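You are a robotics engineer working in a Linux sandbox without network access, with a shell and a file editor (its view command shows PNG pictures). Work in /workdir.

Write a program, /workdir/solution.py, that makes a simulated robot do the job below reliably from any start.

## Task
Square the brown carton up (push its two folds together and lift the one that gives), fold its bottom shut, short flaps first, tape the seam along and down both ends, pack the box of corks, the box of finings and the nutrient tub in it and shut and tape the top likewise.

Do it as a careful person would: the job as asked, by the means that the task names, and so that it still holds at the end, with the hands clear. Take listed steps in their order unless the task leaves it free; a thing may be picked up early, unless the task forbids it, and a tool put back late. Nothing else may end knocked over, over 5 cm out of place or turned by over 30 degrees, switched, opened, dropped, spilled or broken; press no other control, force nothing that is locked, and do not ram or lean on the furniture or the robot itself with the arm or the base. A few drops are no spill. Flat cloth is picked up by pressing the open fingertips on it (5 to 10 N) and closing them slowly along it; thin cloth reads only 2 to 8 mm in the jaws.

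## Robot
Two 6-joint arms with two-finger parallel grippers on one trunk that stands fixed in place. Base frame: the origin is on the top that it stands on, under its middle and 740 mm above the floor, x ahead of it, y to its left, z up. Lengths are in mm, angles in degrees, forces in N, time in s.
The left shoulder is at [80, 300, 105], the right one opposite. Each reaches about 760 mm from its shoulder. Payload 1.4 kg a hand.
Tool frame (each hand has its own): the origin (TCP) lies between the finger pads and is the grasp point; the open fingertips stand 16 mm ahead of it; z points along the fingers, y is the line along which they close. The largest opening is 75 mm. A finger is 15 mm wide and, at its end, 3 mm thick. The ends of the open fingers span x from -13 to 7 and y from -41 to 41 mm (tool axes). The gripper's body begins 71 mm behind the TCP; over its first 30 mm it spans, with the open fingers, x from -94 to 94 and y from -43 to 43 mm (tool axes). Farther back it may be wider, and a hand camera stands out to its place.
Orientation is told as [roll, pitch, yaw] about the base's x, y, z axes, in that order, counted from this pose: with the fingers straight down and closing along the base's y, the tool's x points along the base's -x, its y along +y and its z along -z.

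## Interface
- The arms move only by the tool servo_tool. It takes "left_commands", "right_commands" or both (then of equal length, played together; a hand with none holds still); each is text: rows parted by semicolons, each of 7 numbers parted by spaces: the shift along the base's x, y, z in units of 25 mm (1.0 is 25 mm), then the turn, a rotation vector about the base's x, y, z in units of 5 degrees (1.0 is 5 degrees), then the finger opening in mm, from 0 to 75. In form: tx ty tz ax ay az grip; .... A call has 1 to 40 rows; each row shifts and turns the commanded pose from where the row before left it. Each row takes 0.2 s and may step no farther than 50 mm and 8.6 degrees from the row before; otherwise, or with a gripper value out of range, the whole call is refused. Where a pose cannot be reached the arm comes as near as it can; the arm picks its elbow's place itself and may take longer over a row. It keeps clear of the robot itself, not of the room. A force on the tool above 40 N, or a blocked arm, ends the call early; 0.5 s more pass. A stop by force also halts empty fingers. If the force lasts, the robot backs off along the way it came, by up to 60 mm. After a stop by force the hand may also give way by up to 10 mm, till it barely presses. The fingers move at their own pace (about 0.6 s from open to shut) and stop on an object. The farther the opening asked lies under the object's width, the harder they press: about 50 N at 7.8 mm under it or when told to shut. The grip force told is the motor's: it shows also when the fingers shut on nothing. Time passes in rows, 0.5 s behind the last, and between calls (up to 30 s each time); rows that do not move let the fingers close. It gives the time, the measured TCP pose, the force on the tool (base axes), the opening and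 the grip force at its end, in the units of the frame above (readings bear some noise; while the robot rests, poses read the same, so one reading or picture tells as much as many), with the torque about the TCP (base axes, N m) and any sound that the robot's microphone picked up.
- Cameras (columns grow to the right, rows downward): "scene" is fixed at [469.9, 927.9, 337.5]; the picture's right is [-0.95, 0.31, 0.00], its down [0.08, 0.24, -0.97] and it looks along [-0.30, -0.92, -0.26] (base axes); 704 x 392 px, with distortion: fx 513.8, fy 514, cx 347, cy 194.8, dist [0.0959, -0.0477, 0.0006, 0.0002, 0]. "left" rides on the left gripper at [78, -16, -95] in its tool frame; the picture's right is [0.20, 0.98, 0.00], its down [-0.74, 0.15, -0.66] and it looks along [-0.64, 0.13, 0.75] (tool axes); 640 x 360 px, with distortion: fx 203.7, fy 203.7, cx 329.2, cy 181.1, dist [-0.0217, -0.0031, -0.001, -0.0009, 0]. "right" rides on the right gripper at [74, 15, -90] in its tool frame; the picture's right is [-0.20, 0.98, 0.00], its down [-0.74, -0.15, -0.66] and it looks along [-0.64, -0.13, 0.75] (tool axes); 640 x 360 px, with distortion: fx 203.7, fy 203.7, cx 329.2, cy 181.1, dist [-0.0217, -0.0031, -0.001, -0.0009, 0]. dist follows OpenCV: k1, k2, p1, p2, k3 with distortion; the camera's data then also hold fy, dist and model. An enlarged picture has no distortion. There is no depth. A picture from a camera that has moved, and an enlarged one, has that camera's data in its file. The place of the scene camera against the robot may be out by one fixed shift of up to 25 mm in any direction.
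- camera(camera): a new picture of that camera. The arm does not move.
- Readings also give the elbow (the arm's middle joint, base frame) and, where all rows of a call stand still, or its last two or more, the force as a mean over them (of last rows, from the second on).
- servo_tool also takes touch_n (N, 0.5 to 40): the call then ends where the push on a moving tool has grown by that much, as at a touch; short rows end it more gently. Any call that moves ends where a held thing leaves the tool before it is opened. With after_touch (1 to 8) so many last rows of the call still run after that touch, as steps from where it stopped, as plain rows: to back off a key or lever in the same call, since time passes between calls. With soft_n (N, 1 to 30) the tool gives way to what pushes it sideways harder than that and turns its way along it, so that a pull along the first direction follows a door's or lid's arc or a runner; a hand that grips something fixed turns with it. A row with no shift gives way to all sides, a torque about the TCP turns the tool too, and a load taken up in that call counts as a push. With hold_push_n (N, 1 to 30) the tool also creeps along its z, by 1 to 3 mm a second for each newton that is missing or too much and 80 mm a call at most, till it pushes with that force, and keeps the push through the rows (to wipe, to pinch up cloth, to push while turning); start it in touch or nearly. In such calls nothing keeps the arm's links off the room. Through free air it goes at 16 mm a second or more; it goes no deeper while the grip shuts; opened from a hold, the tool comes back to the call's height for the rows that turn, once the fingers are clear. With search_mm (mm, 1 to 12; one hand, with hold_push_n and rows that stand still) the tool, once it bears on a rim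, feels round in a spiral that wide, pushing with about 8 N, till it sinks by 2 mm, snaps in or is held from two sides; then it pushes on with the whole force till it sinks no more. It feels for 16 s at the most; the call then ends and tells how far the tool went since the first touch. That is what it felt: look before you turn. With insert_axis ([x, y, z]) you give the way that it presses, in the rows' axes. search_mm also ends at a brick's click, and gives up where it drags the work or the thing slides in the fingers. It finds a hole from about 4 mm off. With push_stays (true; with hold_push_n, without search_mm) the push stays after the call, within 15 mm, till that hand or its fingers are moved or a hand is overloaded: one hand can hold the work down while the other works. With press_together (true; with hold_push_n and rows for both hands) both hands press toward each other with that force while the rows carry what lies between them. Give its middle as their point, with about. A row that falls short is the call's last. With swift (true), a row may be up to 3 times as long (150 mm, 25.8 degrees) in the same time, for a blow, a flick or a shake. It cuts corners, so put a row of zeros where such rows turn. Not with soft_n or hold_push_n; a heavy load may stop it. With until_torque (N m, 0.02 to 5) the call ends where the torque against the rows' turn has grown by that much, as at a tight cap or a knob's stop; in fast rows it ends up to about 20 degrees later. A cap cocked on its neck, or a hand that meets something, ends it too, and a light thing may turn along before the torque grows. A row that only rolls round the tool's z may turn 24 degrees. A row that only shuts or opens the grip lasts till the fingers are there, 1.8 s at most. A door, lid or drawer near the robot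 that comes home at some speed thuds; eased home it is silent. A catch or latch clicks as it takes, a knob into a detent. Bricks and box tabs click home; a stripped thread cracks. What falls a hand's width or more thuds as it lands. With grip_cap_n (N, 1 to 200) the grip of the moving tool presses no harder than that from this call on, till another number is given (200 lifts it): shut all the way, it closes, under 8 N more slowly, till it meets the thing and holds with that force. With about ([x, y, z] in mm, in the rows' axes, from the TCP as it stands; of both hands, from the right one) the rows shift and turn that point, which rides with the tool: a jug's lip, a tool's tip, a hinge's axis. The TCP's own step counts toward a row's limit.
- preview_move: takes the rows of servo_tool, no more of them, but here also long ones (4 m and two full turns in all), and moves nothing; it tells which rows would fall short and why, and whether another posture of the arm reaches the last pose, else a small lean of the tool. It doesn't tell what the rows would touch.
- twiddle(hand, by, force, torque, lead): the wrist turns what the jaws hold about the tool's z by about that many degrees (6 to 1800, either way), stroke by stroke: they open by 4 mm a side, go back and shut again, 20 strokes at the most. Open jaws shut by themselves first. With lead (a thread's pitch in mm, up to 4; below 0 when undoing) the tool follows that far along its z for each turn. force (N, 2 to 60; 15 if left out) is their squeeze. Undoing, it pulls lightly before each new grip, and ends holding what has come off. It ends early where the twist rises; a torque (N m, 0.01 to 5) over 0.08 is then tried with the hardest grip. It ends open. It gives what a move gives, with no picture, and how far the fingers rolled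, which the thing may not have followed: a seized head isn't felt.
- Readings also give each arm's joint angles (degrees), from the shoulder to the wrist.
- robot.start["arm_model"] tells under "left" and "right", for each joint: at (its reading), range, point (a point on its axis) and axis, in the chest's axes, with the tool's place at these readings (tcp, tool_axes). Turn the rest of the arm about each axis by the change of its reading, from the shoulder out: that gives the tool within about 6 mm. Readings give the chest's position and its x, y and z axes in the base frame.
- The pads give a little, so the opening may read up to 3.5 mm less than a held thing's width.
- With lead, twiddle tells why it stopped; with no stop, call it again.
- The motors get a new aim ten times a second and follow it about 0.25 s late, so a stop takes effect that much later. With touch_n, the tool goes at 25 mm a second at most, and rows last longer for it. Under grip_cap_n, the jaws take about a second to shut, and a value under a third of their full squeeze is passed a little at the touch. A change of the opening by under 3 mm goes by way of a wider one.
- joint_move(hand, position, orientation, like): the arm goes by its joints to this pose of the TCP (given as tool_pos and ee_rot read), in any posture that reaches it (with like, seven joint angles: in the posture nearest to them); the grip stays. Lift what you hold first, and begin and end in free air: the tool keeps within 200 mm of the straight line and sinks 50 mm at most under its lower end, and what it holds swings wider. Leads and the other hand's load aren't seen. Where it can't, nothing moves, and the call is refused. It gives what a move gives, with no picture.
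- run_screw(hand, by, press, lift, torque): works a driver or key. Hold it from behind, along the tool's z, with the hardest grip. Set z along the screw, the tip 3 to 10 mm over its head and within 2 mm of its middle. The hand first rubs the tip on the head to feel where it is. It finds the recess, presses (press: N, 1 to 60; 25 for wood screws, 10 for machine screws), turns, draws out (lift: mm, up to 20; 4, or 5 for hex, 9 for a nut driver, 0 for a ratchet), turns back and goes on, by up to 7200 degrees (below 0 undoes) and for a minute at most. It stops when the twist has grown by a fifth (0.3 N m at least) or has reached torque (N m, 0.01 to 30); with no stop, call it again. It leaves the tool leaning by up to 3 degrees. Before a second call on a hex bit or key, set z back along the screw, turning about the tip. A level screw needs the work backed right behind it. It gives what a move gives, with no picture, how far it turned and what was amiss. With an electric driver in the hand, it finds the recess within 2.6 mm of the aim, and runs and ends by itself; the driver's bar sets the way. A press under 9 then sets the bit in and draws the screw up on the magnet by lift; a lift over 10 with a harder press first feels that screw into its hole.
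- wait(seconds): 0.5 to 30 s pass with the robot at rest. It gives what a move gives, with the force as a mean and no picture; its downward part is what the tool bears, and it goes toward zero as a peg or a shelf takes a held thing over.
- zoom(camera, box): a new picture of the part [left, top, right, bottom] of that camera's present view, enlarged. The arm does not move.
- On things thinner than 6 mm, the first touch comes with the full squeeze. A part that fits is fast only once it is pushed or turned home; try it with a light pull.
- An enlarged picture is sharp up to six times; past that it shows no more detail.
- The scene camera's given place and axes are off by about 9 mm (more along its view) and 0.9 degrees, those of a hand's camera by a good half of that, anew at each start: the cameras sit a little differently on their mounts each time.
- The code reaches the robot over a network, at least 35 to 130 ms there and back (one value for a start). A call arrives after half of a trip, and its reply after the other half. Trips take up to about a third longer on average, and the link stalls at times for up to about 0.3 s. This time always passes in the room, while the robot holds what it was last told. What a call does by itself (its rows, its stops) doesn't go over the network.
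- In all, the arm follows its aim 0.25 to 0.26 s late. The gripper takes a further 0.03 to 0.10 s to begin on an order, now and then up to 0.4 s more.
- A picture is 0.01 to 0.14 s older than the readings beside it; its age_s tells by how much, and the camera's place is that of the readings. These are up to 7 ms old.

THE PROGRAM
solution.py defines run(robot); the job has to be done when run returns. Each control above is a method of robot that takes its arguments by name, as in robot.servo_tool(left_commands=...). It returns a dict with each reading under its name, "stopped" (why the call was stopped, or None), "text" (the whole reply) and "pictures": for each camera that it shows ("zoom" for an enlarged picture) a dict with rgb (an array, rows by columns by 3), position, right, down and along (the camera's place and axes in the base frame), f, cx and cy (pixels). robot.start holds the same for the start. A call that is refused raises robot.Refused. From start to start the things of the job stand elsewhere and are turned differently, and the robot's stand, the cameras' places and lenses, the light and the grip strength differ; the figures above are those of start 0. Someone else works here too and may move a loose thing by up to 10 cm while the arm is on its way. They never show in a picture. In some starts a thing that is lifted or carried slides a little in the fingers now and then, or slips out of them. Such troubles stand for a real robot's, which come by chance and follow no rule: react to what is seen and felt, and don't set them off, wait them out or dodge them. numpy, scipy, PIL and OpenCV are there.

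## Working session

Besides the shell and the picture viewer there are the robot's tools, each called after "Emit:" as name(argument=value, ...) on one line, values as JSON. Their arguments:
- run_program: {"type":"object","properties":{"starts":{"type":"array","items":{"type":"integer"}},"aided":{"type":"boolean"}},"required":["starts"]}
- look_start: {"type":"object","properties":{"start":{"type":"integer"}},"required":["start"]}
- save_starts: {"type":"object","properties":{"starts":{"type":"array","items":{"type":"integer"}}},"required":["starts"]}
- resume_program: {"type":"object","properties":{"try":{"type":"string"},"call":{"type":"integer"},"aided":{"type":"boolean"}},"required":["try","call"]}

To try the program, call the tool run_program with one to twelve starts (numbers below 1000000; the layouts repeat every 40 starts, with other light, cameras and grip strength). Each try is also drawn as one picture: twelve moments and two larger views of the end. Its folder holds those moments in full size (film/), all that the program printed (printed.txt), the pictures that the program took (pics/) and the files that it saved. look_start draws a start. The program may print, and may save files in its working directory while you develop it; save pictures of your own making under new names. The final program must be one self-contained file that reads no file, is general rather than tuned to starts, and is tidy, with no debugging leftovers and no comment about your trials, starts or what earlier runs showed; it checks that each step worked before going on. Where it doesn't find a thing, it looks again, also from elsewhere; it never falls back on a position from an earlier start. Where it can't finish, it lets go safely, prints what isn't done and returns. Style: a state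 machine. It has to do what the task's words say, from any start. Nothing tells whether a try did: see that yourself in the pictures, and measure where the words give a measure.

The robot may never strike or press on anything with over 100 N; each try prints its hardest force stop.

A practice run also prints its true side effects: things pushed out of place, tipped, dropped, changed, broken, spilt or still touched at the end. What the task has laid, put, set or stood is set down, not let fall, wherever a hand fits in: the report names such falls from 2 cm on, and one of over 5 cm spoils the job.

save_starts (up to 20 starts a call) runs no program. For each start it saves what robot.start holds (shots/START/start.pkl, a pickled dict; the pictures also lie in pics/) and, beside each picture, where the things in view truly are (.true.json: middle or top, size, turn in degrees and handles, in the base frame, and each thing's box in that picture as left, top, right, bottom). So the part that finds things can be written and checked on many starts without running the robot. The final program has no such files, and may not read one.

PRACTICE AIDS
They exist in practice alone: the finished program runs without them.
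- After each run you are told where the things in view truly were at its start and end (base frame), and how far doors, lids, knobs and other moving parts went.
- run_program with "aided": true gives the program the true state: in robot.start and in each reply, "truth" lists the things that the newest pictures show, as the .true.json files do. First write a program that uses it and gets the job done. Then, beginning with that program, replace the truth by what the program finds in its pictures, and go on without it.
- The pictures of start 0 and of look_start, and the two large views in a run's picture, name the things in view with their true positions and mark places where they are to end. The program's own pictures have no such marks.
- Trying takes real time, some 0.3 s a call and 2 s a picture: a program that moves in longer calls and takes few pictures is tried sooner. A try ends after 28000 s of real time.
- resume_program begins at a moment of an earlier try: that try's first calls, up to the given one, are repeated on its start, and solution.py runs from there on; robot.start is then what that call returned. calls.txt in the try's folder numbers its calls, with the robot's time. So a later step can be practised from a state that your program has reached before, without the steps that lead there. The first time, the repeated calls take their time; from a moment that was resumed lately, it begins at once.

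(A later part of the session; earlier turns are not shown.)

```bash
cd /workdir; sed -n 440,860p p/5_job.py
```

```text
        self.fetch_gun()
        self.lay_gun()
        self.locate_gun()
        return self.make_room

    # ---- Choosing the next step from what the carton looks like ----

    def check_carton(self):
        self.locate_carton(self.body.arms)
        frame, opening, flaps = self.carton
        if opening < 10 and not frame.near(SQUARING, 14, 4):
            return self.drag
        if opening < 78:
            return self.square_up
        self.tick_off('squaring the carton up')
        if self.carton.lies:
            return self.stand_up
        if min(flaps.left, flaps.right) > 68:
            return self.check_tape
        if max(flaps.left, flaps.right) > 30:
            return self.fold_longs
        if self.carton.upright:
            place, state = PACKING, self.pack if self.items else self.fold_top_shorts
        elif min(flaps.near, flaps.far) < self.least_fold:
            place, state = CROSSWISE, self.fold_bottom_shorts
        else:
            place, state = LENGTHWISE, self.fold_longs
        if frame.near(place, 22, 8):
            return state
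        self.note_carton(self.carton, self.carton._replace(frame=place))
        return self.slide_carton

    # ---- Squaring the carton up ----

    def drag(self):
        """Slides the flat carton toward its place under a fingertip of each hand."""
        body, start = self.body, self.frame
        turn = np.clip(wrap(SQUARING.yaw - start.yaw), -50, 50)
        middle, end = Frame(start(0, WIDTH / 2, 0), start.yaw), Frame(SQUARING(0, WIDTH / 2, 0), start.yaw + turn)
        across = rot_z(-start.yaw - turn / 2) @ (0, 1, 0)
        spot = across * min(145, 95 / max(abs(across[0]), .1))

        def place(share, side):
            return middle.toward(end, share)(*spot * side)

        def hands(share, height=0, press=0, pull=0, extra=(ZERO, ZERO)):
            return [arm.leaning(place(share, arm.side) + more + (9 + height) * UP, tool(-25 * arm.side, 85),
                                FINGERTIP, 0,
                                pull * unit(place(share + .01, arm.side) - place(share, arm.side)) - press * UP)
                    for arm, more in zip(body.arms, extra)]

        self.approach_carton(*hands(0, 50))
        self.note_carton(self.carton, self.carton.at(*end(0, -WIDTH / 2, 0)[:2], end.yaw))
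        body.go_both([hands(0), hands(0, 0, 6)], step=15)
        grips = [arm.where() - place(0, arm.side) for arm in body.arms]
        body.go_both([hands(share, 0, 6, 2.5) for share in (.1, .25, .5, .75, 1)], step=14, hold=1)
        lags = [(place(1, arm.side) + grip - arm.where()) * (1, 1, 0) for arm, grip in zip(body.arms, grips)]
        body.go(*hands(1, 0, 6, 2.5, np.clip(lags, -25, 25)), step=8, hold=1)
        rests = [(arm.where() - place(1, arm.side)) * (1, 1, 0) for arm in body.arms]
        body.go_both([hands(1, height, extra=rests) for height in (0, 15, 70)], step=14)
        return self.check_carton

    def square_up(self):
        """Pushes the folds together, lifts the one that gives, and bends it past square."""
        body, (carton, opening, _) = self.body, self.carton
        stop = tool(min(carton.yaw + 90, 102), 31, 90)

        def pusher(angle, force=0, gap=0, rise=0):
            y, z = 121 + WIDTH * cos(angle) + 2 * sin(angle) + gap, 142 * sin(angle) - 4 + rise
            pitch = np.interp(angle, (45, 65, 90), (58, 50, 45))
            return tip(carton(0, y, z), tool(carton.yaw - 90, pitch), 60, carton.along(0, -force, 0))

        def hands(angle, force):
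            return pusher(angle, force), tip(carton(0, -116, 0), stop, 0, carton.along(0, .9 * force, -3))

        self.approach_carton(pusher(opening, 0, 7, 50), tip(carton(0, -130, 50), stop, 0))
        self.note_carton(self.carton, self.carton._replace(opening=87))
        body.go(pusher(opening, 0, 8, 2), tip(carton(0, -125, -1), stop), step=12, hold=1)
        for angle, force in ((2, 3), (2.5, 10), (3, 17), (4.5, 23), (7, 25), (12, 24), (18, 18), (28, 11),
                             (45, 6)):
            if angle > opening - 1:
                body.go(*hands(angle, force if opening < 10 else 5), step=6)
        self.expect_arrival(body.arms, 35, 'the carton does not open')
        body.go_both([hands(angle, 3) for angle in (max(65, opening), 90, 115, 133)], step=10)
        body.wait(5)
        body.go(left=[pusher(angle) for angle in (115, 100, 85, 70)],
                right=[tip(carton(0, -116, 0), stop)] * 3 + [tip(carton(0, -145, 40), stop)], step=15)
        return self.check_carton

    def pinch_flap(self, goal):
        self.body.settle(self.left)
        self.body.go(left=goal, step=12, hold=1)
        self.body.go(left=Goal(grip=0))
        if not 1 < self.left.width < 9:
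            raise Trouble('the flap is not in the fingers')

    def stand_up(self):
        """Takes the tube by its upper bottom flap and stands it on its top flaps."""
        body, arm, (carton, opening, _) = self.body, self.left, self.carton
        p = carton(112, 32 + WIDTH * cos(opening), WIDTH * sin(opening) + 6)
        for slant in range(55, 71, 5):
            R = tool(carton.yaw + 180 + slant, 0, -90)
            if abs(arm.inverse(p, R)[4]) < 72:
                break
        self.approach_carton(Goal(p + carton.along(42, 10, 0), R, 44), self.right.rest)
        self.pinch_flap(Goal(p, R))
        self.note_carton(self.carton, Carton(CROSSWISE, 90, OPEN))
        end, way = CROSSWISE(-32, -77, 62), []
        for share in np.linspace(0, 1, 10):
            place, tilt = p + (end - p) * share, 90 * share
            place[2] = BOARD_TOP + 8 + 239 * sin(tilt) + (p[2] - BOARD_TOP) * cos(tilt)
            yaw = carton.yaw + wrap(CROSSWISE.yaw + 90 - carton.yaw) * share
            way.append(Goal(place, rot_z(yaw) @ rot_y(-tilt) @ carton.R.T @ R))
        arm.mass = .09
        body.go(left=way, step=15, turn_step=5)
        arm.let_go()
        body.go(left=Goal(end), step=5)
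        body.go(left=Goal(grip=44))
        body.go(left=Goal(CROSSWISE(-60, -77, 108), tool(CROSSWISE.yaw, 18)))
        return self.check_carton

    def slide_carton(self):
        """Turns and slides the standing carton by a long flap."""
        body, start, end = self.body, self.frame, self.destination.frame
        pitch = 60 if self.carton.upright else 30
        self.approach_carton(Goal(start(-50, 77, 110), tool(start.yaw, pitch - 8), 50), self.right.rest)
        self.pinch_flap(Goal(start(-20, 77, 60), tool(start.yaw, pitch)))
        frames = [start.toward(end, share) for share in np.linspace(0, 1, 9)]
        body.go(left=[Goal(frame(-20, 77, 62), tool(frame.yaw, pitch)) for frame in frames],
                step=12, turn_step=4, hold=1)
        body.go(left=Goal(grip=40))
        body.go(left=Goal(end(-40, 77, 105), tool(end.yaw, pitch - 12)))
        return self.check_carton

    # ---- Folding the flaps ----

    def fold_bottom_shorts(self):
        """Bends both short flaps so far in that they spring back to level."""
        body, carton = self.body, self.frame

        def hands(x, z, pitch):
            return (tip(carton(-x, 0, z), tool(carton.yaw + 10, pitch), 0),
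                    tip(carton(x, 0, z), tool(carton.yaw + 155, pitch), 0))

        self.approach_carton(*hands(140, 62, 40))
        body.go_both([hands(*point) for point in (
            (118, 60, 40), (100, 56, 42), (80, 45, 45), (65, 20, 48), (62, -5, 50), (66, -28, 55),
            (82, -48, 62), (103 + 6 * min(self.bends, 3), -50, 66))], step=10)
        body.wait(10)
        body.go_both([hands(66, -20, 55), hands(90, 50, 42), hands(150, 70, 35)], step=15)
        self.bends += 1
        self.least_fold = 85 - self.bends
        return self.check_carton

    def on_far_flap(self, angle, force, gap=0, radius=55):
        """The goal that has the left hand pull the far flap when that is folded by an angle."""
        carton, out = self.frame, vec(cos(angle), 0, sin(angle))
        place = vec(LENGTH / 2 - radius * sin(angle), 10, radius * cos(angle)) + (10 + gap) * out
        return self.left.leaning(carton(*place), tool(carton.yaw - 12, 68), FINGERTIP, 0,
                                 -force * carton.along(*out))

    def fold_top_shorts(self):
        """The things inside keep the near flap from being bent over, so the right hand stays on it."""
        body, carton = self.body, self.frame

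        def on_near_flap(angle, force, gap=0):
            out = vec(-cos(angle), 0, sin(angle))
            place = vec(42 * sin(angle) - LENGTH / 2, -22, 42 * cos(angle)) + (8 + gap) * out
            return tip(carton(*place), tool(carton.yaw + 25, 30), 0, -force * carton.along(*out))

        self.approach_carton(self.on_far_flap(0, 0, 12, 100), on_near_flap(0, 0, 20))
        body.go(left=self.on_far_flap(0, 0, 22), step=12)
        flaps, self.bends = self.carton.flaps, 0
        for angle in (0, 10, 20, 35, 50, 65, 80, 95, 110):
            far, near = (np.clip(1 + .2 * (angle - rest), 0, 4) for rest in (flaps.far, flaps.near))
            body.go(self.on_far_flap(angle, far), on_near_flap(angle, 1.2 * near), step=8, hold=1)
        self.right.contact = vec(7, 0, -20)
        body.go(right=Goal(force=-15 * UP))
        return self.bend_far_flap

    def bend_far_flap(self):
        body, hook = self.body, self.on_far_flap
        if self.bends:
            body.move(self.left, hook(90, 0, 90))
            body.go(left=[hook(80, 0, 20), hook(90, 2), hook(110, 4)], step=10)
        body.go(left=[hook(angle, 4 + self.bends) for angle in (125, 140, 153)], step=5, hold=1)
        body.wait(8)
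        body.go(left=[hook(125, 2), hook(95, 0), hook(90, 0, 30), hook(90, 0, 90)], step=15)
        self.bends += 1
        views = self.inspect(self.frame(0, 0, -30), [self.left], FAR_EYES)
        self.note_carton(find_flap(views, self.carton.folded(near=110), 'far'))
        return self.bend_far_flap if self.carton.flaps.far < 84 and self.bends < 3 else self.fold_longs

    def on_long_flap(self, arm, x, angle, force=None, gap=0, radius=64):
        """The goal that has a hand push the long flap on its side when that is folded by an angle."""
        carton, rest = self.frame, np.clip(getattr(self.carton.flaps, arm.name) - 5, 0, 75)
        if force is None:
            force = np.clip(1 + .3 * (angle - rest), 0, 4 + .04 * angle)
        angle = max(angle, rest)
        y = WIDTH / 2 - radius * sin(angle) + (4 + gap) * cos(angle)
        z = radius * cos(angle) + (8 + gap) * sin(angle)
        push = -force * carton.along(0, arm.side * cos(angle), sin(angle))
        if arm is self.left:
            return tip(carton(x, y + 3, z), tool(carton.yaw - 58, 21), 0, push)
        return tip(carton(x, -y - 26, z), tool(carton.yaw + 45, 33), 60, push)

    def fold_longs(self):
        return self.fold_top_longs if self.carton.upright else self.fold_bottom_longs

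    def fold_bottom_longs(self):
        body, left, right = self.body, self.left, self.right

        def hands(angle, force=None, gap=0):
            return (self.on_long_flap(left, 30, angle, force, gap),
                    self.on_long_flap(right, 55, angle, force, gap))

        self.approach_carton(*hands(0, 0, 25))
        right.contact = vec(0, 31, 12)
        self.least_fold = 180       # should the long flaps catch, the short ones are bent again
        body.go_both([hands(angle) for angle in FOLDING[:5]], step=4)
        self.expect_arrival(body.arms, 22, 'the long flaps catch on the short ones')
        body.go_both([hands(angle) for angle in FOLDING[5:]] + [hands(90, 9)], step=4, hold=1)
        body.wait(3)
        body.go(left=tip(self.frame(15, 45, 8), left.R, 0, -9 * UP), step=8, hold=1)
        return self.hold_shut

    def fold_top_longs(self):
        """The left flap goes first and holds the near one down; each hand steadies the carton in turn."""
        body, left, right, carton = self.body, self.left, self.right, self.frame
        body.move(left, self.on_long_flap(left, -25, 0, 0, 25))
        body.go(left=[self.on_long_flap(left, -25, angle, radius=64 - .15 * angle) for angle in FOLDING]
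                + [self.on_long_flap(left, -25, 90, 10, radius=50)], step=4, hold=1)
        self.expect_arrival([left], 25, 'the left flap does not go down')
        body.wait(1.5)
        if right.force.any():
            body.go(right=[Goal(), tip(carton(-80, -22, 25), right.R), tip(carton(-135, -40, 40), right.R)],
                    step=12)
        right.contact = vec(0, 31, 12)
        body.move(right, self.on_long_flap(right, -3, 0, 0, 25))
        pushes = [self.on_long_flap(right, -3, angle) for angle in FOLDING] + [self.on_long_flap(right, -3, 90, 9)]
        body.go([Goal(force=goal.force * (-1, -1, 0) - 8 * UP) for goal in pushes], pushes, step=4, hold=1)
        body.wait(5)
        return self.hold_shut

    def hold_shut(self):
        """The open right hand takes over both long flaps, and the left hand leaves."""
        body, left, right, carton = self.body, self.left, self.right, self.frame
        self.expect_arrival(body.arms, 25, 'the long flaps do not go down')
        right.contact = PAD
        R, x = tool(carton.yaw + 62, 35), carton.local(left.where())[0]
        body.go(right=[tip(carton(60, -45, 18), right.R), tip(carton(64, 0, 22), R, 75, -2 * UP),
                       tip(carton(64, 0, 8), R, 75, -4 * UP), tip(carton(64, 0, 8), R, 75, -13 * UP)],
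                step=8, hold=1)
        body.go(left=[Goal(), tip(carton(x, 45, 25), left.R), tip(carton(x, 100, 75), left.R)], step=12)
        self.note_carton(self.carton._replace(flaps=SHUT))
        return self.check_shut

    def check_shut(self):
        self.locate_carton([self.left])
        if min(self.carton.flaps.left, self.carton.flaps.right) < 68:
            raise Trouble('a long flap has sprung up again')
        self.note_carton(self.carton._replace(flaps=SHUT))
        self.tick_off(f'folding the {self.upper_side} shut')
        return self.take_gun

    # ---- Taping ----

    def take_gun(self):
        self.fetch_gun()
        if self.left.contact[2] > 2:
            raise Trouble('the tape gun has slid toward the fingertips')
        self.roller = Roller(self.body, Frame(self.frame(0, 0, 3), self.frame.yaw))
        self.body.move(self.left, self.roller.goal(vec(-150, 0, 40), 20))
        return self.tape_near_end

    def tape_near_end(self):
        body, roller = self.body, self.roller
        body.go(right=Goal(force=-19 * UP))
        body.go(left=roller.goal(vec(-144, 0, -50), 20), step=12)
        self.measure_gun()
        roller.to(-140, -56, 20, within=4)
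        roller.to(-128, -56, 20)
        roller.to(-123, -56, 20, push=3)
        for z in (-56, -43, -29, -16):
            roller.to(-122, z, 20, push=6)
        self.measure_gun()
        roller.find_wall(-123, roller.to(-122, -12, 20, push=2))
        roller.to(-123, -2, 20, push=1.5)
        roller.to(-122, 11, 20, within=4)
        roller.to(-113, 15, 20, within=5)
        roller.to(-104, 15, 20, within=5)
        return self.tape_seam

    def tape_seam(self):
        """Once the roller bears on the seam, the right hand moves over to the carton's edge."""
        body, roller, top = self.body, self.roller, self.roller.top
        roller.to(-103, 9, 20, press=3)
        roller.to(-100, 9, 20, press=7)
        roller.to(-88, 9, 20, press=8)
        roller.to(-76, 9, 20, press=8)
        roller.ease(-72, 9, 16, press=4)
        lifted, beside = tool(top.yaw + 62, 28), tool(top.yaw + 80, 28)
        body.go(right=[tip(top(64, 0, 3), lifted), tip(top(70, -10, 25), lifted)], step=8, hold=2)
        body.go(right=[tip(top(50, -55, 25), beside, 60), tip(top(30, -58, 2), beside),
                       tip(top(30, -58, 0), beside, 60, -14 * UP)], step=10, hold=2)
        for x in range(-58, 100, 25):
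            roller.to(x, 9, 20 + .2 * max(x, 0), press=8, within=12)
        self.measure_gun()
        roller.to(100, 9, 46, press=7, within=6)
        roller.ease(106, 12, 52)
        return self.tape_far_end

    def tape_far_end(self):
        """Rolls the tape down the far end, and tips the gun till its blade cuts."""
        body, roller = self.body, self.roller
        body.go(right=Goal(force=-20 * UP))
        roller.to(122, 11, 56, within=6)
        roller.to(131, 1, 56, within=5)
        roller.to(129, -12, 56, within=4)
        roller.find_wall(123, roller.to(123, -12, 56, push=-3))
        for z in (-13, -27, -41, -54, -64):
            roller.to(122, z, 56, push=-7.5)
        body.last_sound = ''
        for lean in (48, 42, 36):
            roller.to(122, -62, lean, push=-7, within=14)
            if body.last_sound == 'snap':
                break
        roller.ease(126, -62, lean)
        body.go(left=[roller.goal(vec(153, 0, -50), lean), roller.goal(vec(156, 20, 38), 22)], step=12)
        self.tapings += 1
        return self.return_gun

    def return_gun(self):
        top, R = self.roller.top, self.right.R
        self.body.go(right=[Goal(), tip(top(30, -58, 25), R), tip(top(10, -150, 40), R)], step=12)
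        if self.carton.upright:
            self.gun_place = self.gun_home
        self.measure_gun()
        self.lay_gun()
        return self.check_tape

    def check_tape(self):
        views = self.locate_carton(self.body.arms, END_EYES)
        bare = bare_spots(views, self.frame)
        if bare:
            bare = bare_spots(views + self.locate_carton(self.body.arms, OTHER_END_EYES), self.frame)
        if not bare:
            self.tick_off(f'taping the {self.upper_side}')
        elif self.tapings < MOST_TAPINGS:
            print(f'The {self.upper_side} lacks tape at {bare} spots.')
            return self.fold_longs
        elif bare > 3:
            return None
        self.note_carton(self.carton._replace(flaps=SHUT))
        return self.check_gun if self.carton.upright else self.turn_over

    def check_gun(self):
        self.locate_gun()
        if not self.gun.near(self.gun_home, 25, 12):
            return self.shift_gun
        self.tick_off('putting the tape gun back')
        return None

    # ---- Turning over and packing ----

    def turn_over(self):
        """Lifts the carton between the hands; the right one rolls it over, the left is the pivot."""
        body = self.body
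        start = Frame(self.frame(0, 0, -55), self.frame.yaw)
        aloft, end = Frame((335, 40, 205), -8), Frame(PACKING(5, 0, -45), PACKING.yaw - 2)

        def hands(frame, roll, force=7, gap=0, rise=0, heading=0, pitch=0):
            slope = 30 + pitch / 5
            return (tip(frame(0, 79 + gap + 7 * sin(slope), rise), tool(-75, slope), 0,
                        frame.along(0, -force, 0)),
                    tip(frame(0, -79 - gap - 26 * sin(pitch), rise), tool(frame.yaw + 90 + heading, pitch, roll),
                        50, frame.along(0, force, 0)))

        askew = dict(heading=-17, pitch=6)
        self.approach_carton(*hands(start, -90, 0, 25, **askew))
        self.note_carton(self.carton, Carton(PACKING, 90, OPEN))
        self.tapings = 0
        body.go_both([hands(start, -90, 0, **askew), hands(start, -90, **askew)], step=8, hold=1)
        self.expect_arrival(body.arms, 20, 'the carton is not between the hands')
        body.go_both([hands(start, -90, rise=20, **askew), hands(aloft, -90)], step=10, turn_step=4, hold=1)
        body.go_both([hands(aloft, roll) for roll in range(-60, 91, 30)], hold=1)
        body.go_both([hands(Frame(end(5, 0, 50), 2), 90, pitch=20), hands(end, 90, pitch=26)], step=10, hold=1)
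        body.go_both([hands(end, 90, 0, pitch=26), hands(end, 90, 0, 30, 20, -10, 26)], step=10)
        return self.check_carton

    def pack(self):
        body, arm, carton = self.body, self.right, self.frame
        tub_lies = TUB in self.items and abs(self.items[TUB].R[2, 2]) < .7
        name = next(name for name in ((FININGS, CORKS, TUB) if tub_lies else (TUB, CORKS, FININGS))
                    if name in self.items)
        body.move(self.left, self.left.rest)
        held = self.pick(name, packing=True)
        end_is_free = all(x > -45 for x, _, _ in self.packed.values())
        berth = 'left' if name == CORKS else 'end' if end_is_free else 'right'
        depth, forward = held.points()[:, 2].max(), held.points()[:, 0].max() if name != TUB else 25
        way = [arm.leaning(carton(-35, 0, FLAP + 35 + depth - held.centre[2]), tool(carton.yaw, 90), held.centre)]
        for x, y, z, tilt in BERTHS[berth]:
            lowest = FLOOR + 1 + depth * cos(tilt) + arm.width / 2 * abs(sin(tilt))
            place = carton(max(x, forward - 103), y, max(z, lowest) - UPRIGHT_RIM)
            way.append(arm.leaning(place, carton.R @ rot_x(tilt) @ tool(0, 90)))
        body.move(arm, way[0])
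        self.confirm(carton_stays(body.pictures(*body.arms), self.carton), CARTON)
        body.go(right=way[1:], step=15, turn_step=4, hold=1)
        self.expect_arrival([arm], 28, f'the {name} does not go down into the carton')
        body.go(right=Goal(grip=min(75, arm.width + (20 if berth == 'left' else 13))))
        arm.let_go()
        body.go(right=way[-2::-1], step=20, turn_step=5)
        self.items[name] = held.placed(way[-1].p, way[-1].R)
        self.locate_item(name)
        if name not in self.packed:
            raise Trouble(f'the {name} is not in the carton')
        return self.pack if self.items else self.check_carton


def run(robot):
    Job(robot).run()
```

```bash
cd /workdir; cat build.py; cat dev/*.py; cat dry.py; cat lg.py; cat lib.py; cat ed.py; df -h . | tail -1; free -m
```

```text
#!/usr/bin/env python3
"""build.py [final] [truth=a,b|all] [resume=RUN:CALL[:state]] [stop=state] [shots=0] [extra=file]"""
import sys,glob,pickle,io
o=dict(a.split('=') if '=' in a else (a,1) for a in sys.argv[1:])
src=''.join(open(f).read() for f in sorted(glob.glob('/workdir/p/*.py')))
if 'final' not in o:
    tr=o.get('truth',''); tr=['board','item','gun','lying','erect'] if tr=='all' else [x for x in tr.split(',') if x]
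    dev=open('/workdir/dev/dev.py').read(); res=None
    if 'resume' in o:
        G=dict(TRUTH=[]); exec(src+dev,G); res=[]
        for r in o['resume'].split(','):
            r=r.split(':'); res.append((int(r[1]),G['loads'](open('/workdir/runs/%s/data.pkl'%r[0],'rb').read())['states'][int(r[1])],r[2] if len(r)>2 else None))
    src+='\n\nTRUTH=%r; STOP=%r; SHOTS=%s; MAXSTATES=%s; MAXTROUBLES=%s\nRESUME=%r\n'%(tr,o.get('stop'),o.get('shots',1),o.get('max',100),o.get('troubles',6),res)+dev+(open(o['extra']).read() if 'extra' in o else '')
open(o.get('out','/workdir/solution.py'),'w').write(src); compile(src,'solution.py','exec')


# ======================= DEV ONLY =======================
import pickle, time, traceback, copy, sys, io, resource
np.set_printoptions(precision=1, suppress=True, linewidth=200)
class D: entered=[]; key=ZERO; n=0; T={}; t=0; views=[]; states={}; track=[]; scene=None; state=''; job=None; looks=[]
def log(*a):
    with open('log.txt','a') as f: f.write(' '.join(map(str,a))+'\n')
I=lambda v: ' '.join('%d'%round(x) for x in v)
_CL=('Job','Body','Arm','Frame','Sight','View','Roller'); _NT=('Box','Goal','Grasp','Flaps','Match','Shape','Carton')
class _P(pickle.Pickler):
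    def persistent_id(s,o):
        if isinstance(o,type) and o.__name__ in _CL+_NT: return o.__name__
        if D.job and o is D.job.body.robot: return 'robot'
class _U(pickle.Unpickler):
    def persistent_load(s,k): return None if k=='robot' else globals().get(k,D)
def dumps(o): f=io.BytesIO(); _P(f).dump(o); return f.getvalue()
def loads(b): return _U(io.BytesIO(b)).load()
def truths(r): return {t['name'].replace('brown carton ',''):t for t in r.get('truth') or []}
def key(r): return vec(*(r['left_tool_pos'] if 'left_tool_pos' in r else list(r['pictures'].values())[0]['position']))
_call=Body.call
def call(s,control,**k):
    D.n+=1; r=_call(s,control,**k); D.key=key(r); D.last=truths(r); D.T.update(D.last); D.t=r.get('time',D.t); D.r=r if 'left_tool_pos' in r else D.r
    for l in r['text'].split('\n'):
        if not l.startswith(('time','left_','right_','chest','taken','stops so far','left joints allow','right joints allow','heard')) and 'times; it has' not in l and l.strip(): log('   >>',l[:250])
    return r
Body.call=call
def angles(T):
    o=[]
    for n,t in sorted(T.items()):
        if n=='back wall' or n=='right wall' and 'left wall' in T: continue
        if 'now' in t and abs(t['now'])>1.5: o.append(''.join(w[0] for w in n.split()[:2])+'=%d'%t['now'])
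    try:
        p,R,a,c=truth_pose(T); o.append('C(%s) y%d'%(I(c if abs(R[2,0])>.5 else p),wrap(bearing(R[:,1]),180) if abs(R[2,0])>.5 else bearing(R[:,0])))
    except Exception: pass
    return ' '.join(o)
_play=Body.play
def play(s,paths,hold=0,**k):
    f=sys._getframe(1)
    while f.f_code.co_name in ('go','go_both','go_one','move','face','to','ease','approach_carton','pinch_flap'): f=f.f_back
    tag='%s:%d'%(f.f_code.co_name,f.f_lineno)
    n=max(map(len,paths.values()))
    (X,r1),(Z,r2)=[a.balls(np.array([paths[a][min(i,len(paths[a])-1)][0] for i in range(n)]) if a in paths else a.q) for a in s.arms]
    d=(norm(X[:,:,None]-Z[:,None],axis=-1)-r1[:,None]-r2).min(); w=' NEAR!%d'%d if d<5 else ''
    for a,path in paths.items():
        Q=np.array([x[0] for x in path]); M=np.minimum(Q-JOINT_MIN,JOINT_MAX-Q)
        if M.min()<2: w+=' IK!%s j%d %d'%(a.name[0],M.min(0).argmin()+1,M.min())
        B,r=a.balls(Q); z=(B[...,2]-r)[:,r>15].min()
        if z<4 and not a.held: w+=' LOW!%s%d'%(a.name[0],z)
        for name,box in list(s.obstacles.items())+list(enumerate(FURNITURE))[2:]:
            g=(box.distance(B)-r).min()
            if name not in('carton','destination') and g<3 and f.f_code.co_name not in ('pick','fetch_gun','settle','set_aside','lay_gun'): w+=' HIT!%s %s %d'%(a.name[0],name,g)
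        g=(Box(a.shoulder+a.errors[BASE_SHIFT]+(5,0,-45),vec(110,90,170),np.eye(3)).distance(B)-r)[:,11:].min()
        if g<25: w+=' OWN!%s %d'%(a.name[0],g)
    try: _play(s,paths,hold,**k)
    finally:
        o=[]
        for a in s.arms:
            if a in paths:
                p,R=a.pose(); x=p+R@a.contact
                o.append('%s(%s) e(%s) r(%s) w%.1f'%(a.name[0].upper(),I(x),I(x-a.p-a.R@a.contact),I(turn_of(R@a.R.T)),a.width)+(' F(%s) f(%s)'%(I(a.force),I(D.r[a.name+'_wrist_force'])) if norm(a.force) else ''))
            if a in paths: D.track.append((tag,a.name,a.q,a.measured,a.drift,a.force,a.mass,a.inverse(*a.aim),a.weight_torque(a.q),paths[a][-1][0]-paths[a][max(-2,-len(paths[a]))][0],hold))
        log(' ',D.n,tag,*o,'|',angles(D.last),' '.join(l[7:] for l in D.r.get('text','').split('\n') if l.startswith('heard')),w); keep()
def keep():
  if not D.job.survey_views: D.states[D.n]=dumps((D.job,D.state,{k:v for k,v in D.T.items() if k in ITEMS or k in ('red tape gun','packing board')},D.scene,{'key':D.key,**{k:v for k,v in D.r.items() if k not in ('pictures','truth','key','text','arm_model')}}))
Body.play=play
_vinit=View.__init__
def vinit(v,*a):
    _vinit(v,*a); v.truth=D.last; v.n=D.n; v.state=D.state
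    w=View.__new__(View); w.__dict__={k:x for k,x in v.__dict__.items() if k!='clear'}; w.rgb=cv2.imencode('.png',v.rgb)[1]; D.views.append(w); v.twin=w
View.__init__=vinit
def _spy(name,fmt):
    f=globals()[name]
    def g(*a,**k):
        t=time.time(); r=f(*a,**k); log('    #',name,fmt(r,*a,**k),'s%.2f'%D.score,'%ds'%(time.time()-t)); return r
    globals()[name]=g
_sure=sure
def sure(m,l,n): D.score=m.score; return _sure(m,l,n)
D.score=0
def _fc(r,views,**k):
    for v in views: v.twin.found=r.frame
    return '(%s) y%.1f o%d f(%s)'%(I(r.frame.origin),r.frame.yaw,r.opening,I(r.flaps))
if 'STOP' in globals():
    _spy('find_carton',_fc); _spy('find_flat',_fc); _spy('find_gun',lambda r,*a:'(%s) y%.1f'%(I(r.origin),r.yaw))
    _spy('find_item',lambda r,v,name,*a,**k:'%s (%s) y%d t%d'%(name,I(r.centre),bearing(r.R[:,0]),np.degrees(np.arccos(min(1,abs(r.R[2,2]))))))
    _spy('fit_held_gun',lambda r,*a:I(r[0]+r[1]@GUN_ROLLER)); _spy('bare_spots',lambda r,*a:r); _spy('carton_stays',lambda r,*a:r)
def shot(job):
    c=D.scene
    if not SHOTS or c is None or job.carton is None: return
    d=job.body.obstacles['destination'].centre-c['position']; z=d@c['along']; u=c['cx']+c['f']*d@c['right']/z; v=c['cy']+c['f']*d@c['down']/z; w=min(350,c['f']*350/z); h=w*392/704
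    u=np.clip(u,w,704-w); v=np.clip(v,h,392-h)
    r=job.body.call('zoom',camera='scene',box=[int(u-w),int(v-h),int(u+w),int(v+h)])
    if 'zoom' in r['pictures']:
        im=np.ascontiguousarray(np.array(r['pictures']['zoom']['rgb'],np.uint8)[...,::-1]); cv2.putText(im,'%d %s'%(D.n,D.state),(5,25),0,.9,(0,255,255),2); cv2.imwrite('z%04d.jpg'%D.n,im)
def flush():
    V=D.views
    open('data.pkl','wb').write(dumps(dict(views=V,states=D.states,track=D.track,arms=D.job.body.arms,looks=D.looks)))
_enter=Job.enter
def enter(s,state):
    D.state=state.__name__
    if D.state.startswith('check') or D.state in ('recover','seek_gun','return_gun','fold_top_longs'): shot(s)
    keep(); D.entered.append(D.state); log('==',D.n,D.state,'t=%d'%D.t,'real %d'%(time.time()-D.t0),'%dMB'%(resource.getrusage(0).ru_maxrss/1e3))
    if D.state==STOP or len(D.entered)>MAXSTATES or s.troubles>MAXTROUBLES: raise KeyboardInterrupt
    return _enter(s,state)
Job.enter=enter
def truth_pose(T):
    a=T['left wall']['now'] if 'left wall' in T else T['right wall']['now'] if 'right wall' in T else 180-T['back wall']['now']
    d=vec(0,cos(a),sin(a)); n=vec(0,sin(a),-cos(a)); o=vec(0,0,2); M={'front':ZERO,'left':o+vec(0,-110,0)+75*d-2*n,'right':o+vec(0,110,0)+75*d+2*n,'back':2*o+150*d}; X=[]; Y=[]
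    for k,t in T.items():
        w=k.split()
        if k=='brown carton': X.append(M['front']); Y.append(t['centre'])
        elif k=='inside': X.append(vec(44.5,0,77)); Y.append(t['top'])
        elif w[-1]=='wall': X.append(M[w[0]]); Y.append(t['centre'])
        elif w[-1]=='flap': X.append(M[w[0]]+vec((47 if w[0] in('left','right') else 50.5)*(1 if w[1]=='bottom' else -1),0,0)); Y.append(t['pivot'])
    X=vec(*X); Y=vec(*Y); assert np.linalg.svd(X-X.mean(0))[1][1]>10
    R=Rotation.align_vectors(Y-Y.mean(0),X-X.mean(0))[0].as_matrix(); p=Y.mean(0)-R@X.mean(0)
    return p,R,a,p+R@(o+75*d)
def merged(views):
    T={}
    for v in views: T.update(v.truth)
    return T
class Truth:
    def board(s,views): t=merged(views)['packing board']; return Box(vec(*t['centre']),vec(*t['size']),rot_z(t['yaw']))
    def item(s,name,views,guess=None):
        t=merged(views).get(name) or D.T[name]; R=rot_z(t['yaw'])
        if t['tilt']>60: R=R@rot_x(90)
        return Box(vec(*t['centre']),ITEMS[name],R)
    def gun(s,views,guess=None): t=merged(views).get('red tape gun') or D.T['red tape gun']; return Frame(t['centre'],t['yaw'])
    def lying(s,views,guess=None,opening=0): p,R,a,c=truth_pose(merged(views)); return Frame((*p[:2],12),bearing(R[:,0])),a
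    def erect(s,views,guess,shut=False):
        T=merged(views); p,R,a,c=truth_pose(T); F=Frame((*c[:2],guess.origin[2]),guess.yaw+wrap(bearing(R[:,1])-guess.yaw,180)); fl={}
        for k,t in T.items():
            if k.endswith('flap') and t['pivot'][2]>c[2]:
                x,y,_=F.local(vec(*t['pivot'])); fl[('far' if x>0 else 'near') if abs(x)>abs(y) else 'left' if y>0 else 'right']=t['now']
        log('   erect',I(F.origin),'%.1f'%F.yaw,'z%d a%d'%(c[2],a),fl); return F,fl
def run(robot):
    global print
    import builtins
    def print(*a): builtins.print(*a); log('PRINT!',*a)
    D.t0=time.time(); D.r=robot.start; D.last=truths(robot.start); D.T.update(D.last)
    if RESUME:
        def gap(r):
            x=loads(r[1]); k=x[4].get('key',x[3]['position']); return norm(vec(*k)-key(robot.start))
        n,blob,other=min(RESUME,key=gap)
        job,name,T,D.scene,D.r=loads(blob); D.n=n; D.T.update(T); job.body.robot=robot; D.job=job; D.key=key(robot.start)
        for k,v in Job(type('R',(),{'start':D.r})).__dict__.items(): job.__dict__.setdefault(k,v)
        first=getattr(job,other or name)
    else:
        D.job=job=Job(robot); D.scene={k:v for k,v in robot.start['pictures']['scene'].items() if k!='rgb'}; first=job.survey
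    if RESUME: job.survey=lambda: first
    try: job.run()
    except KeyboardInterrupt: print('STOPPED at',D.state)
    except Exception as e:
        log('CRASH!',traceback.format_exc()[-1200:]); print('CRASH in',D.state,repr(e)); D.state+='!'; shot(job)
    flush()
_fin=Job.finish
def finish(s):
    _fin(s)
    v=s.body.look(s.left,vec(200,250,400),vec(-50,150,200))
    for k,y in enumerate((40,170,300)):
        u,w=v.project(vec(-170,y,240)); u=np.clip(u,100,540); w=np.clip(w,57,303)
        r=s.body.call('zoom',camera='left',box=[int(u-100),int(w-56),int(u+100),int(w+56)]); cv2.imwrite('poster%d.jpg'%k,np.array(r['pictures']['zoom']['rgb'],np.uint8)[...,::-1])
Job.finish=finish
# kinematic dry run of solution.py on a start: arms go exactly where told, things are where expected
import os,pickle,sys,json
sys.path.insert(0,'/workdir'); os.chdir('/workdir'); from tr import things
s=sys.argv[1]; T={k.replace('brown carton ',''):v for k,v in things(s).items()}
src=open('/workdir/solution.py').read(); os.makedirs('/tmp/dry%s'%s,exist_ok=True); os.chdir('/tmp/dry%s'%s); open('log.txt','w'); exec(compile(src,'/workdir/solution.py','exec'))
st=pickle.load(open('/workdir/shots/%s/start.pkl'%s,'rb')); st.update(text='',stopped=None)
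class Fake:
    Refused=KeyError; start=st
    def __getattr__(s,n): return lambda **k: st
def read(a,r,_read=Arm.read):
    if not hasattr(a,'q'): return _read(a,r)
    a.measured=a.q
    if a.grip>0: a.width=a.grip
    elif not a.held:
        a.width=2; j=D.job
        for n,b in j.items.items():
            if b.distance(a.p)<3: a.width=b.size[np.abs(a.R[:,1]@b.R).argmax()] if n!=TUB else 50
        if norm(j.gun(*GUN_GRASP)-a.p)<9: a.width=22
Arm.read=read; calibrate=lambda *a: True; flush=keep=lambda:0; Body.pictures=lambda *a:[]
class V: truth=T
T.setdefault('packing board',dict(centre=[335,-13,6],size=[860,330,12],yaw=89)); bc=T['packing board']['centre']
T.setdefault('red tape gun',dict(centre=[bc[0],bc[1]+313,41],yaw=-176))
for n in ITEMS: T.setdefault(n,dict(centre=[170,bc[1]-300,40],yaw=80,tilt=0))
rng=np.random.default_rng(int(s)); J=float(sys.argv[2]) if len(sys.argv)>2 else 0
jit=lambda F: Frame(F.origin+J*vec(*rng.uniform(-10,10,2),0),F.yaw+J*rng.uniform(-4,4))
find_board=lambda v: Truth().board([V]); find_item=lambda v,name,floors,hint=None: D.job.items[name] if hint is not None else SEEN.get(name) or Truth().item(name,[V]); SEEN={}; find_flap=lambda v,c,f: c.folded(far=90); find_gun=lambda v: D.job.gun or Truth().gun([V])
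find_flat=lambda v: Carton(*Truth().lying([V]),OPEN); fit_item=lambda v,n,b,d: Match(1,b); fit_level=lambda s,v,f,r: Match(1,(*f.origin[:2],f.yaw))
fit_held_gun=lambda v,a: D.job.gun_in_hand; carton_stays=lambda *a: True; contents=lambda *a: ITEMS; bare_spots=lambda *a: 0
def find_carton(v,frames):
    c=D.job.destination
    if D.entered[-2]=='fold_bottom_shorts' or D.state=='bend_far_flap': c=c._replace(flaps=SHORTS_IN)
    return c._replace(frame=jit(c.frame)) if D.state=='check_carton' else c
if os.path.exists('/workdir/seen/%s.pkl'%s): SEEN=loads(open('/workdir/seen/%s.pkl'%s,'rb').read())
import builtins
run(Fake()); L=open('log.txt').read().split('\n')
builtins.print(s,'calls',D.n,D.state,'; '.join(dict((l.split()[1].split(':')[0]+l.split('|')[1].split()[0],l.split()[1]+' '+l.split('|')[1].strip()) for l in L if '|' in l and __import__('re').search('OWN!. -|HIT!|IK!|LOW!|NEAR!-',l)).values())[:400])
if 'CRASH' in ''.join(L[-6:]): builtins.print('\n'.join(L[-14:]))
#!/usr/bin/env python3
"""lg.py RUN [FROM TO [regex]] : log lines of calls; without range the states and prints"""
import sys,re,glob
for f in sorted(glob.glob('/workdir/runs/%s/log.txt'%sys.argv[1].replace(':','*start'))):
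    n=0; o=[]
    for l in open(f):
        w=l.split(); m=re.match(r'(== | +)(\d+) ',l); n=int(m[2]) if m else n
        if len(sys.argv)<3:
            if w and w[0]=='==' and w[2] not in('check_carton','make_room','fold_longs','seek_all'): o.append(w[2]+':'+w[1])
            elif 'PRINT!' in l or 'CRASH' in l: o.append('[%s]'%l[7:].strip().split(': ',1)[-1][:50])
        elif int(sys.argv[2])<=n<=int(sys.argv[3]) and re.search(sys.argv[4] if len(sys.argv)>4 else '',l):
            print(re.sub(r' (bb|fb|lb|rb|lw|rw)=(90|8[5-9])|:\d{3,4}| real.*| f\([-\d ]+\)(?= [|R])','',' '.join(w))[:190])
    if o: print(f.split('/')[-2],' '.join(o))
import pickle,time,glob,sys,os
exec(compile(''.join(open(f).read() for f in sorted(glob.glob('/workdir/p/*.py'))),'all','exec')); TRUTH=[]; exec(open('/workdir/dev/dev.py').read())
class R0: start=pickle.load(open('/workdir/shots/11/start.pkl','rb'))
B=Body(R0)
def load(run):
    d=loads(open('/workdir/runs/%s/data.pkl'%run,'rb').read()); A={a.name:a for a in d['arms']}
    for v in d['views']: v.rgb=cv2.imdecode(v.rgb,1); v.place(A[v.hand])
    return d
def show(ims,cols=2,scale=1,out='/workdir/pics/a.png'):
    ims=[cv2.resize(np.clip(i if i.ndim==3 else np.dstack([i]*3),0,255).astype(np.uint8),None,fx=scale,fy=scale,interpolation=cv2.INTER_AREA if scale<1 else cv2.INTER_CUBIC) for i in ims]
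    h=max(i.shape[0] for i in ims); w=max(i.shape[1] for i in ims); W=np.zeros((h*-(-len(ims)//cols),w*cols,3),np.uint8)
    for k,i in enumerate(ims): W[k//cols*h:,k%cols*w:][:i.shape[0],:i.shape[1]]=i
    cv2.imwrite(out,W[...,::-1])
def rect(v,o,ex,ey,w,h,s=2):
    a,b=np.meshgrid(np.arange(-w/2,w/2,1/s),np.arange(-h/2,h/2,1/s)); P=o+a[...,None]*ex+b[...,None]*ey
    uv=v.project(P).astype(np.float32); return cv2.remap(v.rgb,uv[...,0],uv[...,1],cv2.INTER_CUBIC)
def groups(d):
    G=[]
    for v in d['views']:
        if G and G[-1][-1].state==v.state and v.n-G[-1][-1].n<=(7 if v.state[:5] in ("check","surve") else 3): G[-1].append(v)
        else: G.append([v])
    return G
def true_frame(vs,yaw=10):
    p,R,a,c=truth_pose(merged(vs)); return Frame((*c[:2],189 if c[2]>100 else 114.8),yaw+wrap(bearing(R[:,1])-yaw,180))
log=lambda *a:0
def runs(*pat): return sorted(os.path.basename(os.path.dirname(f)) for p in pat for f in glob.glob('/workdir/runs/%s*/data.pkl'%p))
def crop(v,c,size=70,px=100,im=None):
    d=unit(c-v.eye); ex=unit(np.cross(d,UP)); w=copy.copy(v); w.rgb=v.rgb if im is None else im
    return rect(w,c,ex,np.cross(d,ex),2*size,2*size,px/2/size)[:px,:px]
def seen(v,c,m=12):
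    u,w=v.project(c).astype(int); return m<u<640-m and m<w<360-m and v.clear[w,u] and (c-v.eye)@v.R[:,2]>0
def draw(shape,views):
    o=[]
    for v in views:
        im=v.rgb.copy()
        for _,sn in shape.seen_in([v]):
            for u in v.project(shape.points[sn]): cv2.circle(im,tuple(int(round(x)) for x in u),1,(0,255,255),-1)
        o.append(im)
    return o
def sub(f,*pairs):
    f='/workdir/'+f; s=open(f).read()
    for p in pairs:
        if len(p)==2: assert s.count(p[0])==1,(s.count(p[0]),p[0]); s=s.replace(*p)
        else: a=s.index(p[0]); b=s.index(p[1],a); s=s[:a]+p[2]+s[b:]
    open(f,'w').write(s)
/dev/vda        252G  4.7G   77G   6% /
               total        used        free      shared  buff/cache   available
Mem:            3984         368        2982          13         864        3615
Swap:              0           0           0
```

```bash
cd /workdir; ./lg.py 061:1051 | cut -c1-900; ./lg.py 061:1047 | cut -c1-900;  ./lg.py 061:1054 | cut -c1-1200
```

```text
061_start1051 survey:0 shift_gun:137 drag:172 square_up:192 stand_up:221 [the carton does not seem to be where it was] recover:227 stand_up:289 fold_bottom_shorts:312 slide_carton:332 fold_bottom_longs:354 hold_shut:363 check_shut:366 take_gun:372 tape_near_end:383 tape_seam:404 tape_far_end:422 return_gun:440 check_tape:449 [The bottom lacks tape at 2 spots.] fold_bottom_longs:469 [the long flaps catch on the short ones] recover:476 check_tape:541 [The bottom lacks tape at 2 spots.] fold_bottom_longs:560 [the long flaps catch on the short ones] recover:567 check_tape:632 [The bottom lacks tape at 2 spots.] fold_bottom_longs:651 [the long flaps catch on the short ones] recover:658 check_tape:723 [The bottom lacks tape at 2 spots.] fold_bottom_longs:742 [the long flaps catch on the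 short ones] recover:749 check_tape:814 [The bottom lacks tape at 2 spots.] fold_bottom_longs:834 [the long f
061_start1047 survey:0 drag:145 square_up:165 stand_up:194 [the carton does not seem to be where it was] recover:200 stand_up:262 fold_bottom_shorts:287 slide_carton:306 fold_bottom_longs:328 hold_shut:337 check_shut:340 take_gun:346 tape_near_end:358 tape_seam:378 tape_far_end:396 [the roller of the tape gun does not follow the car] recover:402 check_tape:471 [The bottom lacks tape at 3 spots.] fold_bottom_longs:490 hold_shut:499 check_shut:502 take_gun:508 tape_near_end:518 tape_seam:536 tape_far_end:555 [a move ended early (out of reach)] recover:566 check_tape:635 [The bottom lacks tape at 3 spots.] fold_bottom_longs:656 [the long flaps catch on the short ones] recover:663 check_tape:728 [The bottom lacks tape at 3 spots.] fold_bottom_longs:750 hold_shut:759 check_shut:762 [a long flap has sprung up again] recover:769 [the left hand cannot reach [363. 208. 300.]] recover:772 [the lef
061_start1054 survey:0 drag:145 drag:165 square_up:185 stand_up:215 fold_bottom_shorts:237 slide_carton:256 fold_bottom_longs:277 hold_shut:286 check_shut:289 take_gun:295 tape_near_end:305 tape_seam:323 tape_far_end:342 return_gun:357 check_tape:366 turn_over:377 pack:398 pack:420 pack:442 fold_top_shorts:475 bend_far_flap:491 fold_top_longs:501 hold_shut:508 check_shut:511 take_gun:517 [the tape gun does not seem to be where it was] seek_gun:521 check_shut:534 take_gun:540 tape_near_end:552 tape_seam:571 tape_far_end:589 return_gun:605 check_tape:614 check_gun:625 [The job is done.]
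```

```bash
cd /workdir; ./lg.py 061:1051 360 441 | cut -c1-170
```

```text
360 fold_bottom_longs L(340 96 240) e(-2 1 -5) r(0 2 1) w0.0 F(1 -4 -4) R(363 10 241) e(1 -1 -3) r(0 1 -1) w59.6 F(-1 4 -4) | bb=37 bt=2 fb=37 C(321 44 138) y11
361 fold_bottom_longs L(347 68 194) e(-1 -1 -4) r(0 1 1) w0.0 F(0 0 -9) R(359 39 194) e(2 2 -4) r(0 1 -1) w59.9 F(0 0 -9) | bt=1 C(321 44 138) y11
363 fold_bottom_longs L(325 96 192) e(-2 0 -6) r(1 1 0) w0.0 F(0 0 -9) | bt=1 C(321 44 138) y11
== 363 hold_shut t=790
364 hold_shut R(383 55 194) e(-2 -3 -4) r(-1 0 1) w75.1 F(0 0 -13) | ft=2 C(320 48 138) y11
365 hold_shut L(314 149 268) e(0 -1 3) r(0 -1 0) w0.0 | ft=2 C(320 48 138) y11
== 366 check_shut t=797
367 inspect L(240 156 287) e(0 -1 2) r(0 1 0) w74.7 | ft=2 C(320 48 138) y11
370 inspect L(345 170 243) e(1 -1 -1) r(0 1 0) w74.7 | ft=2 C(320 48 138) y11
# find_carton (322 51 189) y12.6 o89 f(91 93 90 96) s0.42 2s
== 372 take_gun t=810
373 fetch_gun L(428 459 129) e(-2 -1 -1) r(0 1 0) w74.7 | ft=2 C(320 48 138) y11
376 fetch_gun L(427 457 64) e(-3 -3 -1) r(-1 0 -1) w55.9 | ft=2 C(320 48 138) y11
377 settle L(430 459 65) e(0 0 0) r(0 0 0) w55.9 | ft=2 C(320 48 138) y11
378 fetch_gun L(431 460 19) e(1 1 -1) r(0 0 1) w55.9 | ft=1 C(320 48 138) y11
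379 fetch_gun L(431 461 19) e(2 2 -1) r(0 0 1) w21.8 | ft=1 C(320 48 138) y11
380 fetch_gun L(435 463 124) e(4 3 4) r(1 -1 1) w21.8 | ft=1 C(320 48 138) y11
# fit_held_gun 186 30 -10 s0.83 0s
383 take_gun L(173 19 231) e(-2 0 -1) r(0 0 -1) w21.8 | ft=1 C(320 48 138) y11
== 383 tape_near_end t=839
384 tape_near_end R(381 57 193) e(-4 -1 -5) r(-1 0 1) w75.1 F(0 0 -19) | ft=1 C(320 48 138) y11
385 tape_near_end L(176 21 138) e(-5 1 -4) r(0 1 0) w21.8 | ft=1 C(320 49 138) y11
# fit_held_gun 186 30 -9 s0.81 0s
388 tape_near_end L(181 20 137) e(-4 -1 1) r(0 0 -1) w21.8 | ft=1 C(320 49 138) y11
389 tape_near_end L(184 20 134) e(-4 -1 -1) r(0 1 -1) w21.8 | ft=1 C(320 49 138) y11
390 tape_near_end L(190 23 136) e(-10 -2 0) r(0 1 -2) w21.8 | ft=1 C(320 49 138) y11
391 tape_near_end L(192 24 137) e(-16 -2 1) r(0 1 -3) w21.8 F(3 1 0) | ft=1 C(320 49 138) y11
392 tape_near_end L(214 21 144) e(4 -5 9) r(-1 -2 -1) w21.8 F(6 1 0) | C(335 45 138) y15 rip
393 tape_near_end L(216 22 142) e(7 -7 11) r(-2 -3 -1) w21.8 F(6 1 0) | C(336 45 138) y15
394 tape_near_end L(219 28 148) e(11 -5 8) r(-2 -3 0) w21.8 F(6 1 0) | C(341 47 138) y15
395 tape_near_end L(220 29 161) e(12 -4 6) r(-1 -3 0) w21.8 F(6 1 0) | C(341 48 138) y15
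396 tape_near_end L(220 30 174) e(12 -3 5) r(-1 -2 1) w21.8 F(6 1 0) | C(341 48 138) y15
# fit_held_gun 187 30 -12 s0.82 0s
399 tape_near_end L(218 30 176) e(9 -2 2) r(0 -1 1) w21.8 F(2 0 0) | C(342 48 138) y15
400 tape_near_end L(218 33 186) e(-6 -2 -1) r(0 1 -1) w21.8 F(1 0 0) | C(342 48 138) y15
401 tape_near_end L(224 30 202) e(-2 -2 0) r(0 0 0) w21.8 | C(342 48 138) y15
402 tape_near_end L(221 30 202) e(-2 -1 -1) r(0 1 0) w21.8 | C(342 48 138) y15
403 tape_near_end L(226 31 207) e(-4 -2 -1) r(0 1 0) w21.8 | C(342 48 138) y15
404 tape_near_end L(237 32 207) e(-3 -2 -1) r(0 1 0) w21.8 | C(342 48 138) y15
== 404 tape_seam t=866
405 tape_seam L(239 31 204) e(-2 -3 2) r(0 0 -1) w21.8 F(0 0 -3) | C(342 48 138) y15 snap, rip
406 tape_seam L(241 32 202) e(-2 -4 1) r(0 0 -1) w21.8 F(0 0 -7) | C(342 48 138) y15
407 tape_seam L(248 36 202) e(-7 -3 1) r(0 1 -1) w21.8 F(0 0 -8) | C(342 48 138) y15
408 tape_seam L(261 38 202) e(-9 -3 1) r(0 1 -1) w21.8 F(0 0 -8) | C(342 48 138) y15 rip NEAR!0
409 tape_seam L(267 39 203) e(-1 -2 2) r(0 -1 -1) w21.8 F(0 0 -4) | C(342 48 138) y15 NEAR!1
410 tape_seam R(409 58 216) e(1 0 -3) r(0 0 0) w75.1 | C(342 48 138) y15
411 tape_seam R(379 2 192) e(-1 -1 -2) r(0 1 0) w60.7 F(0 0 -14) | C(342 48 138) y15
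412 tape_seam L(275 41 202) e(-6 -3 1) r(0 1 -1) w21.8 F(0 0 -8) | C(342 48 138) y15 rip
413 tape_seam L(300 47 202) e(-9 -3 1) r(0 2 -1) w21.8 F(0 0 -8) | C(342 48 138) y15 rip NEAR!4
414 tape_seam L(330 53 202) e(-7 -3 1) r(-1 1 -1) w21.8 F(0 0 -8) | C(342 48 138) y15 rip NEAR!0
415 tape_seam L(356 58 202) e(-5 -4 1) r(0 1 -1) w21.8 F(0 0 -8) | C(342 48 138) y15 rip NEAR!0
416 tape_seam L(384 65 202) e(-1 -3 1) r(0 0 -1) w21.8 F(0 0 -8) | C(342 48 138) y15 rip, rip
417 tape_seam L(401 70 202) e(-6 -3 1) r(0 1 -1) w21.8 F(0 0 -8) | C(342 48 138) y15 rip
418 tape_seam L(424 77 202) e(-8 -2 1) r(0 2 -1) w21.8 F(0 0 -8) | C(342 48 138) y15 rip
# fit_held_gun 187 28 -9 s0.85 0s
421 tape_seam L(433 77 204) e(-9 -2 3) r(0 2 -1) w21.8 F(0 0 -7) | C(342 48 138) y15
422 tape_seam L(437 79 206) e(-5 0 2) r(0 1 -1) w21.8 | C(342 48 138) y15
== 422 tape_far_end t=901
423 tape_far_end R(377 2 188) e(-3 -1 -6) r(0 2 0) w60.7 F(0 0 -20) | C(342 48 138) y15
424 tape_far_end L(455 83 197) e(-2 1 -6) r(0 0 -1) w21.8 | C(342 48 138) y15
425 tape_far_end L(468 85 194) e(1 2 -3) r(0 -1 -1) w21.8 | C(342 48 138) y15
426 tape_far_end L(472 83 175) e(8 1 -8) r(0 -2 0) w21.8 | C(342 48 138) y15
427 tape_far_end L(473 84 180) e(14 2 -6) r(0 -5 1) w21.8 | C(342 48 138) y15
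428 tape_far_end L(465 85 175) e(11 3 -10) r(0 -2 1) w21.8 | C(342 48 138) y15
429 tape_far_end L(465 84 176) e(12 3 -12) r(0 -2 1) w21.8 | C(342 48 138) y15
430 tape_far_end L(462 80 181) e(16 1 -10) r(0 -4 1) w21.8 F(-3 -1 0) | C(342 48 138) y15 rip
431 tape_far_end L(460 80 185) e(12 -1 -4) r(0 -4 1) w21.8 F(-7 -2 0) | C(341 48 138) y15
432 tape_far_end L(457 83 171) e(9 0 -1) r(0 -2 1) w21.8 F(-7 -2 0) | C(341 48 138) y15 rip
433 tape_far_end L(455 83 156) e(7 1 1) r(0 -2 1) w21.8 F(-7 -2 0) | C(340 48 138) y15 rip
434 tape_far_end L(455 82 142) e(6 1 4) r(0 -2 1) w21.8 F(-7 -2 0) | C(340 47 138) y15
435 tape_far_end L(454 82 130) e(6 1 4) r(0 -2 1) w21.8 F(-7 -2 0) | C(339 47 138) y15
436 tape_far_end L(454 79 121) e(5 -1 -5) r(0 -2 0) w21.8 F(-7 -2 0) | C(339 47 138) y15
437 tape_far_end L(453 79 130) e(5 -2 -1) r(0 0 1) w21.8 F(-7 -2 0) | C(338 48 138) y15 snap
438 tape_far_end L(462 86 125) e(-2 0 -5) r(0 0 -1) w21.8 | C(338 48 138) y15
439 tape_far_end L(492 112 235) e(2 2 5) r(0 -2 -1) w21.8 | C(338 48 138) y15
== 440 return_gun t=928
441 return_gun R(388 -90 233) e(4 1 -1) r(0 0 -1) w60.7 | C(338 48 139) y15
# fit_held_gun 187 31 -9 s0.86 0s
```

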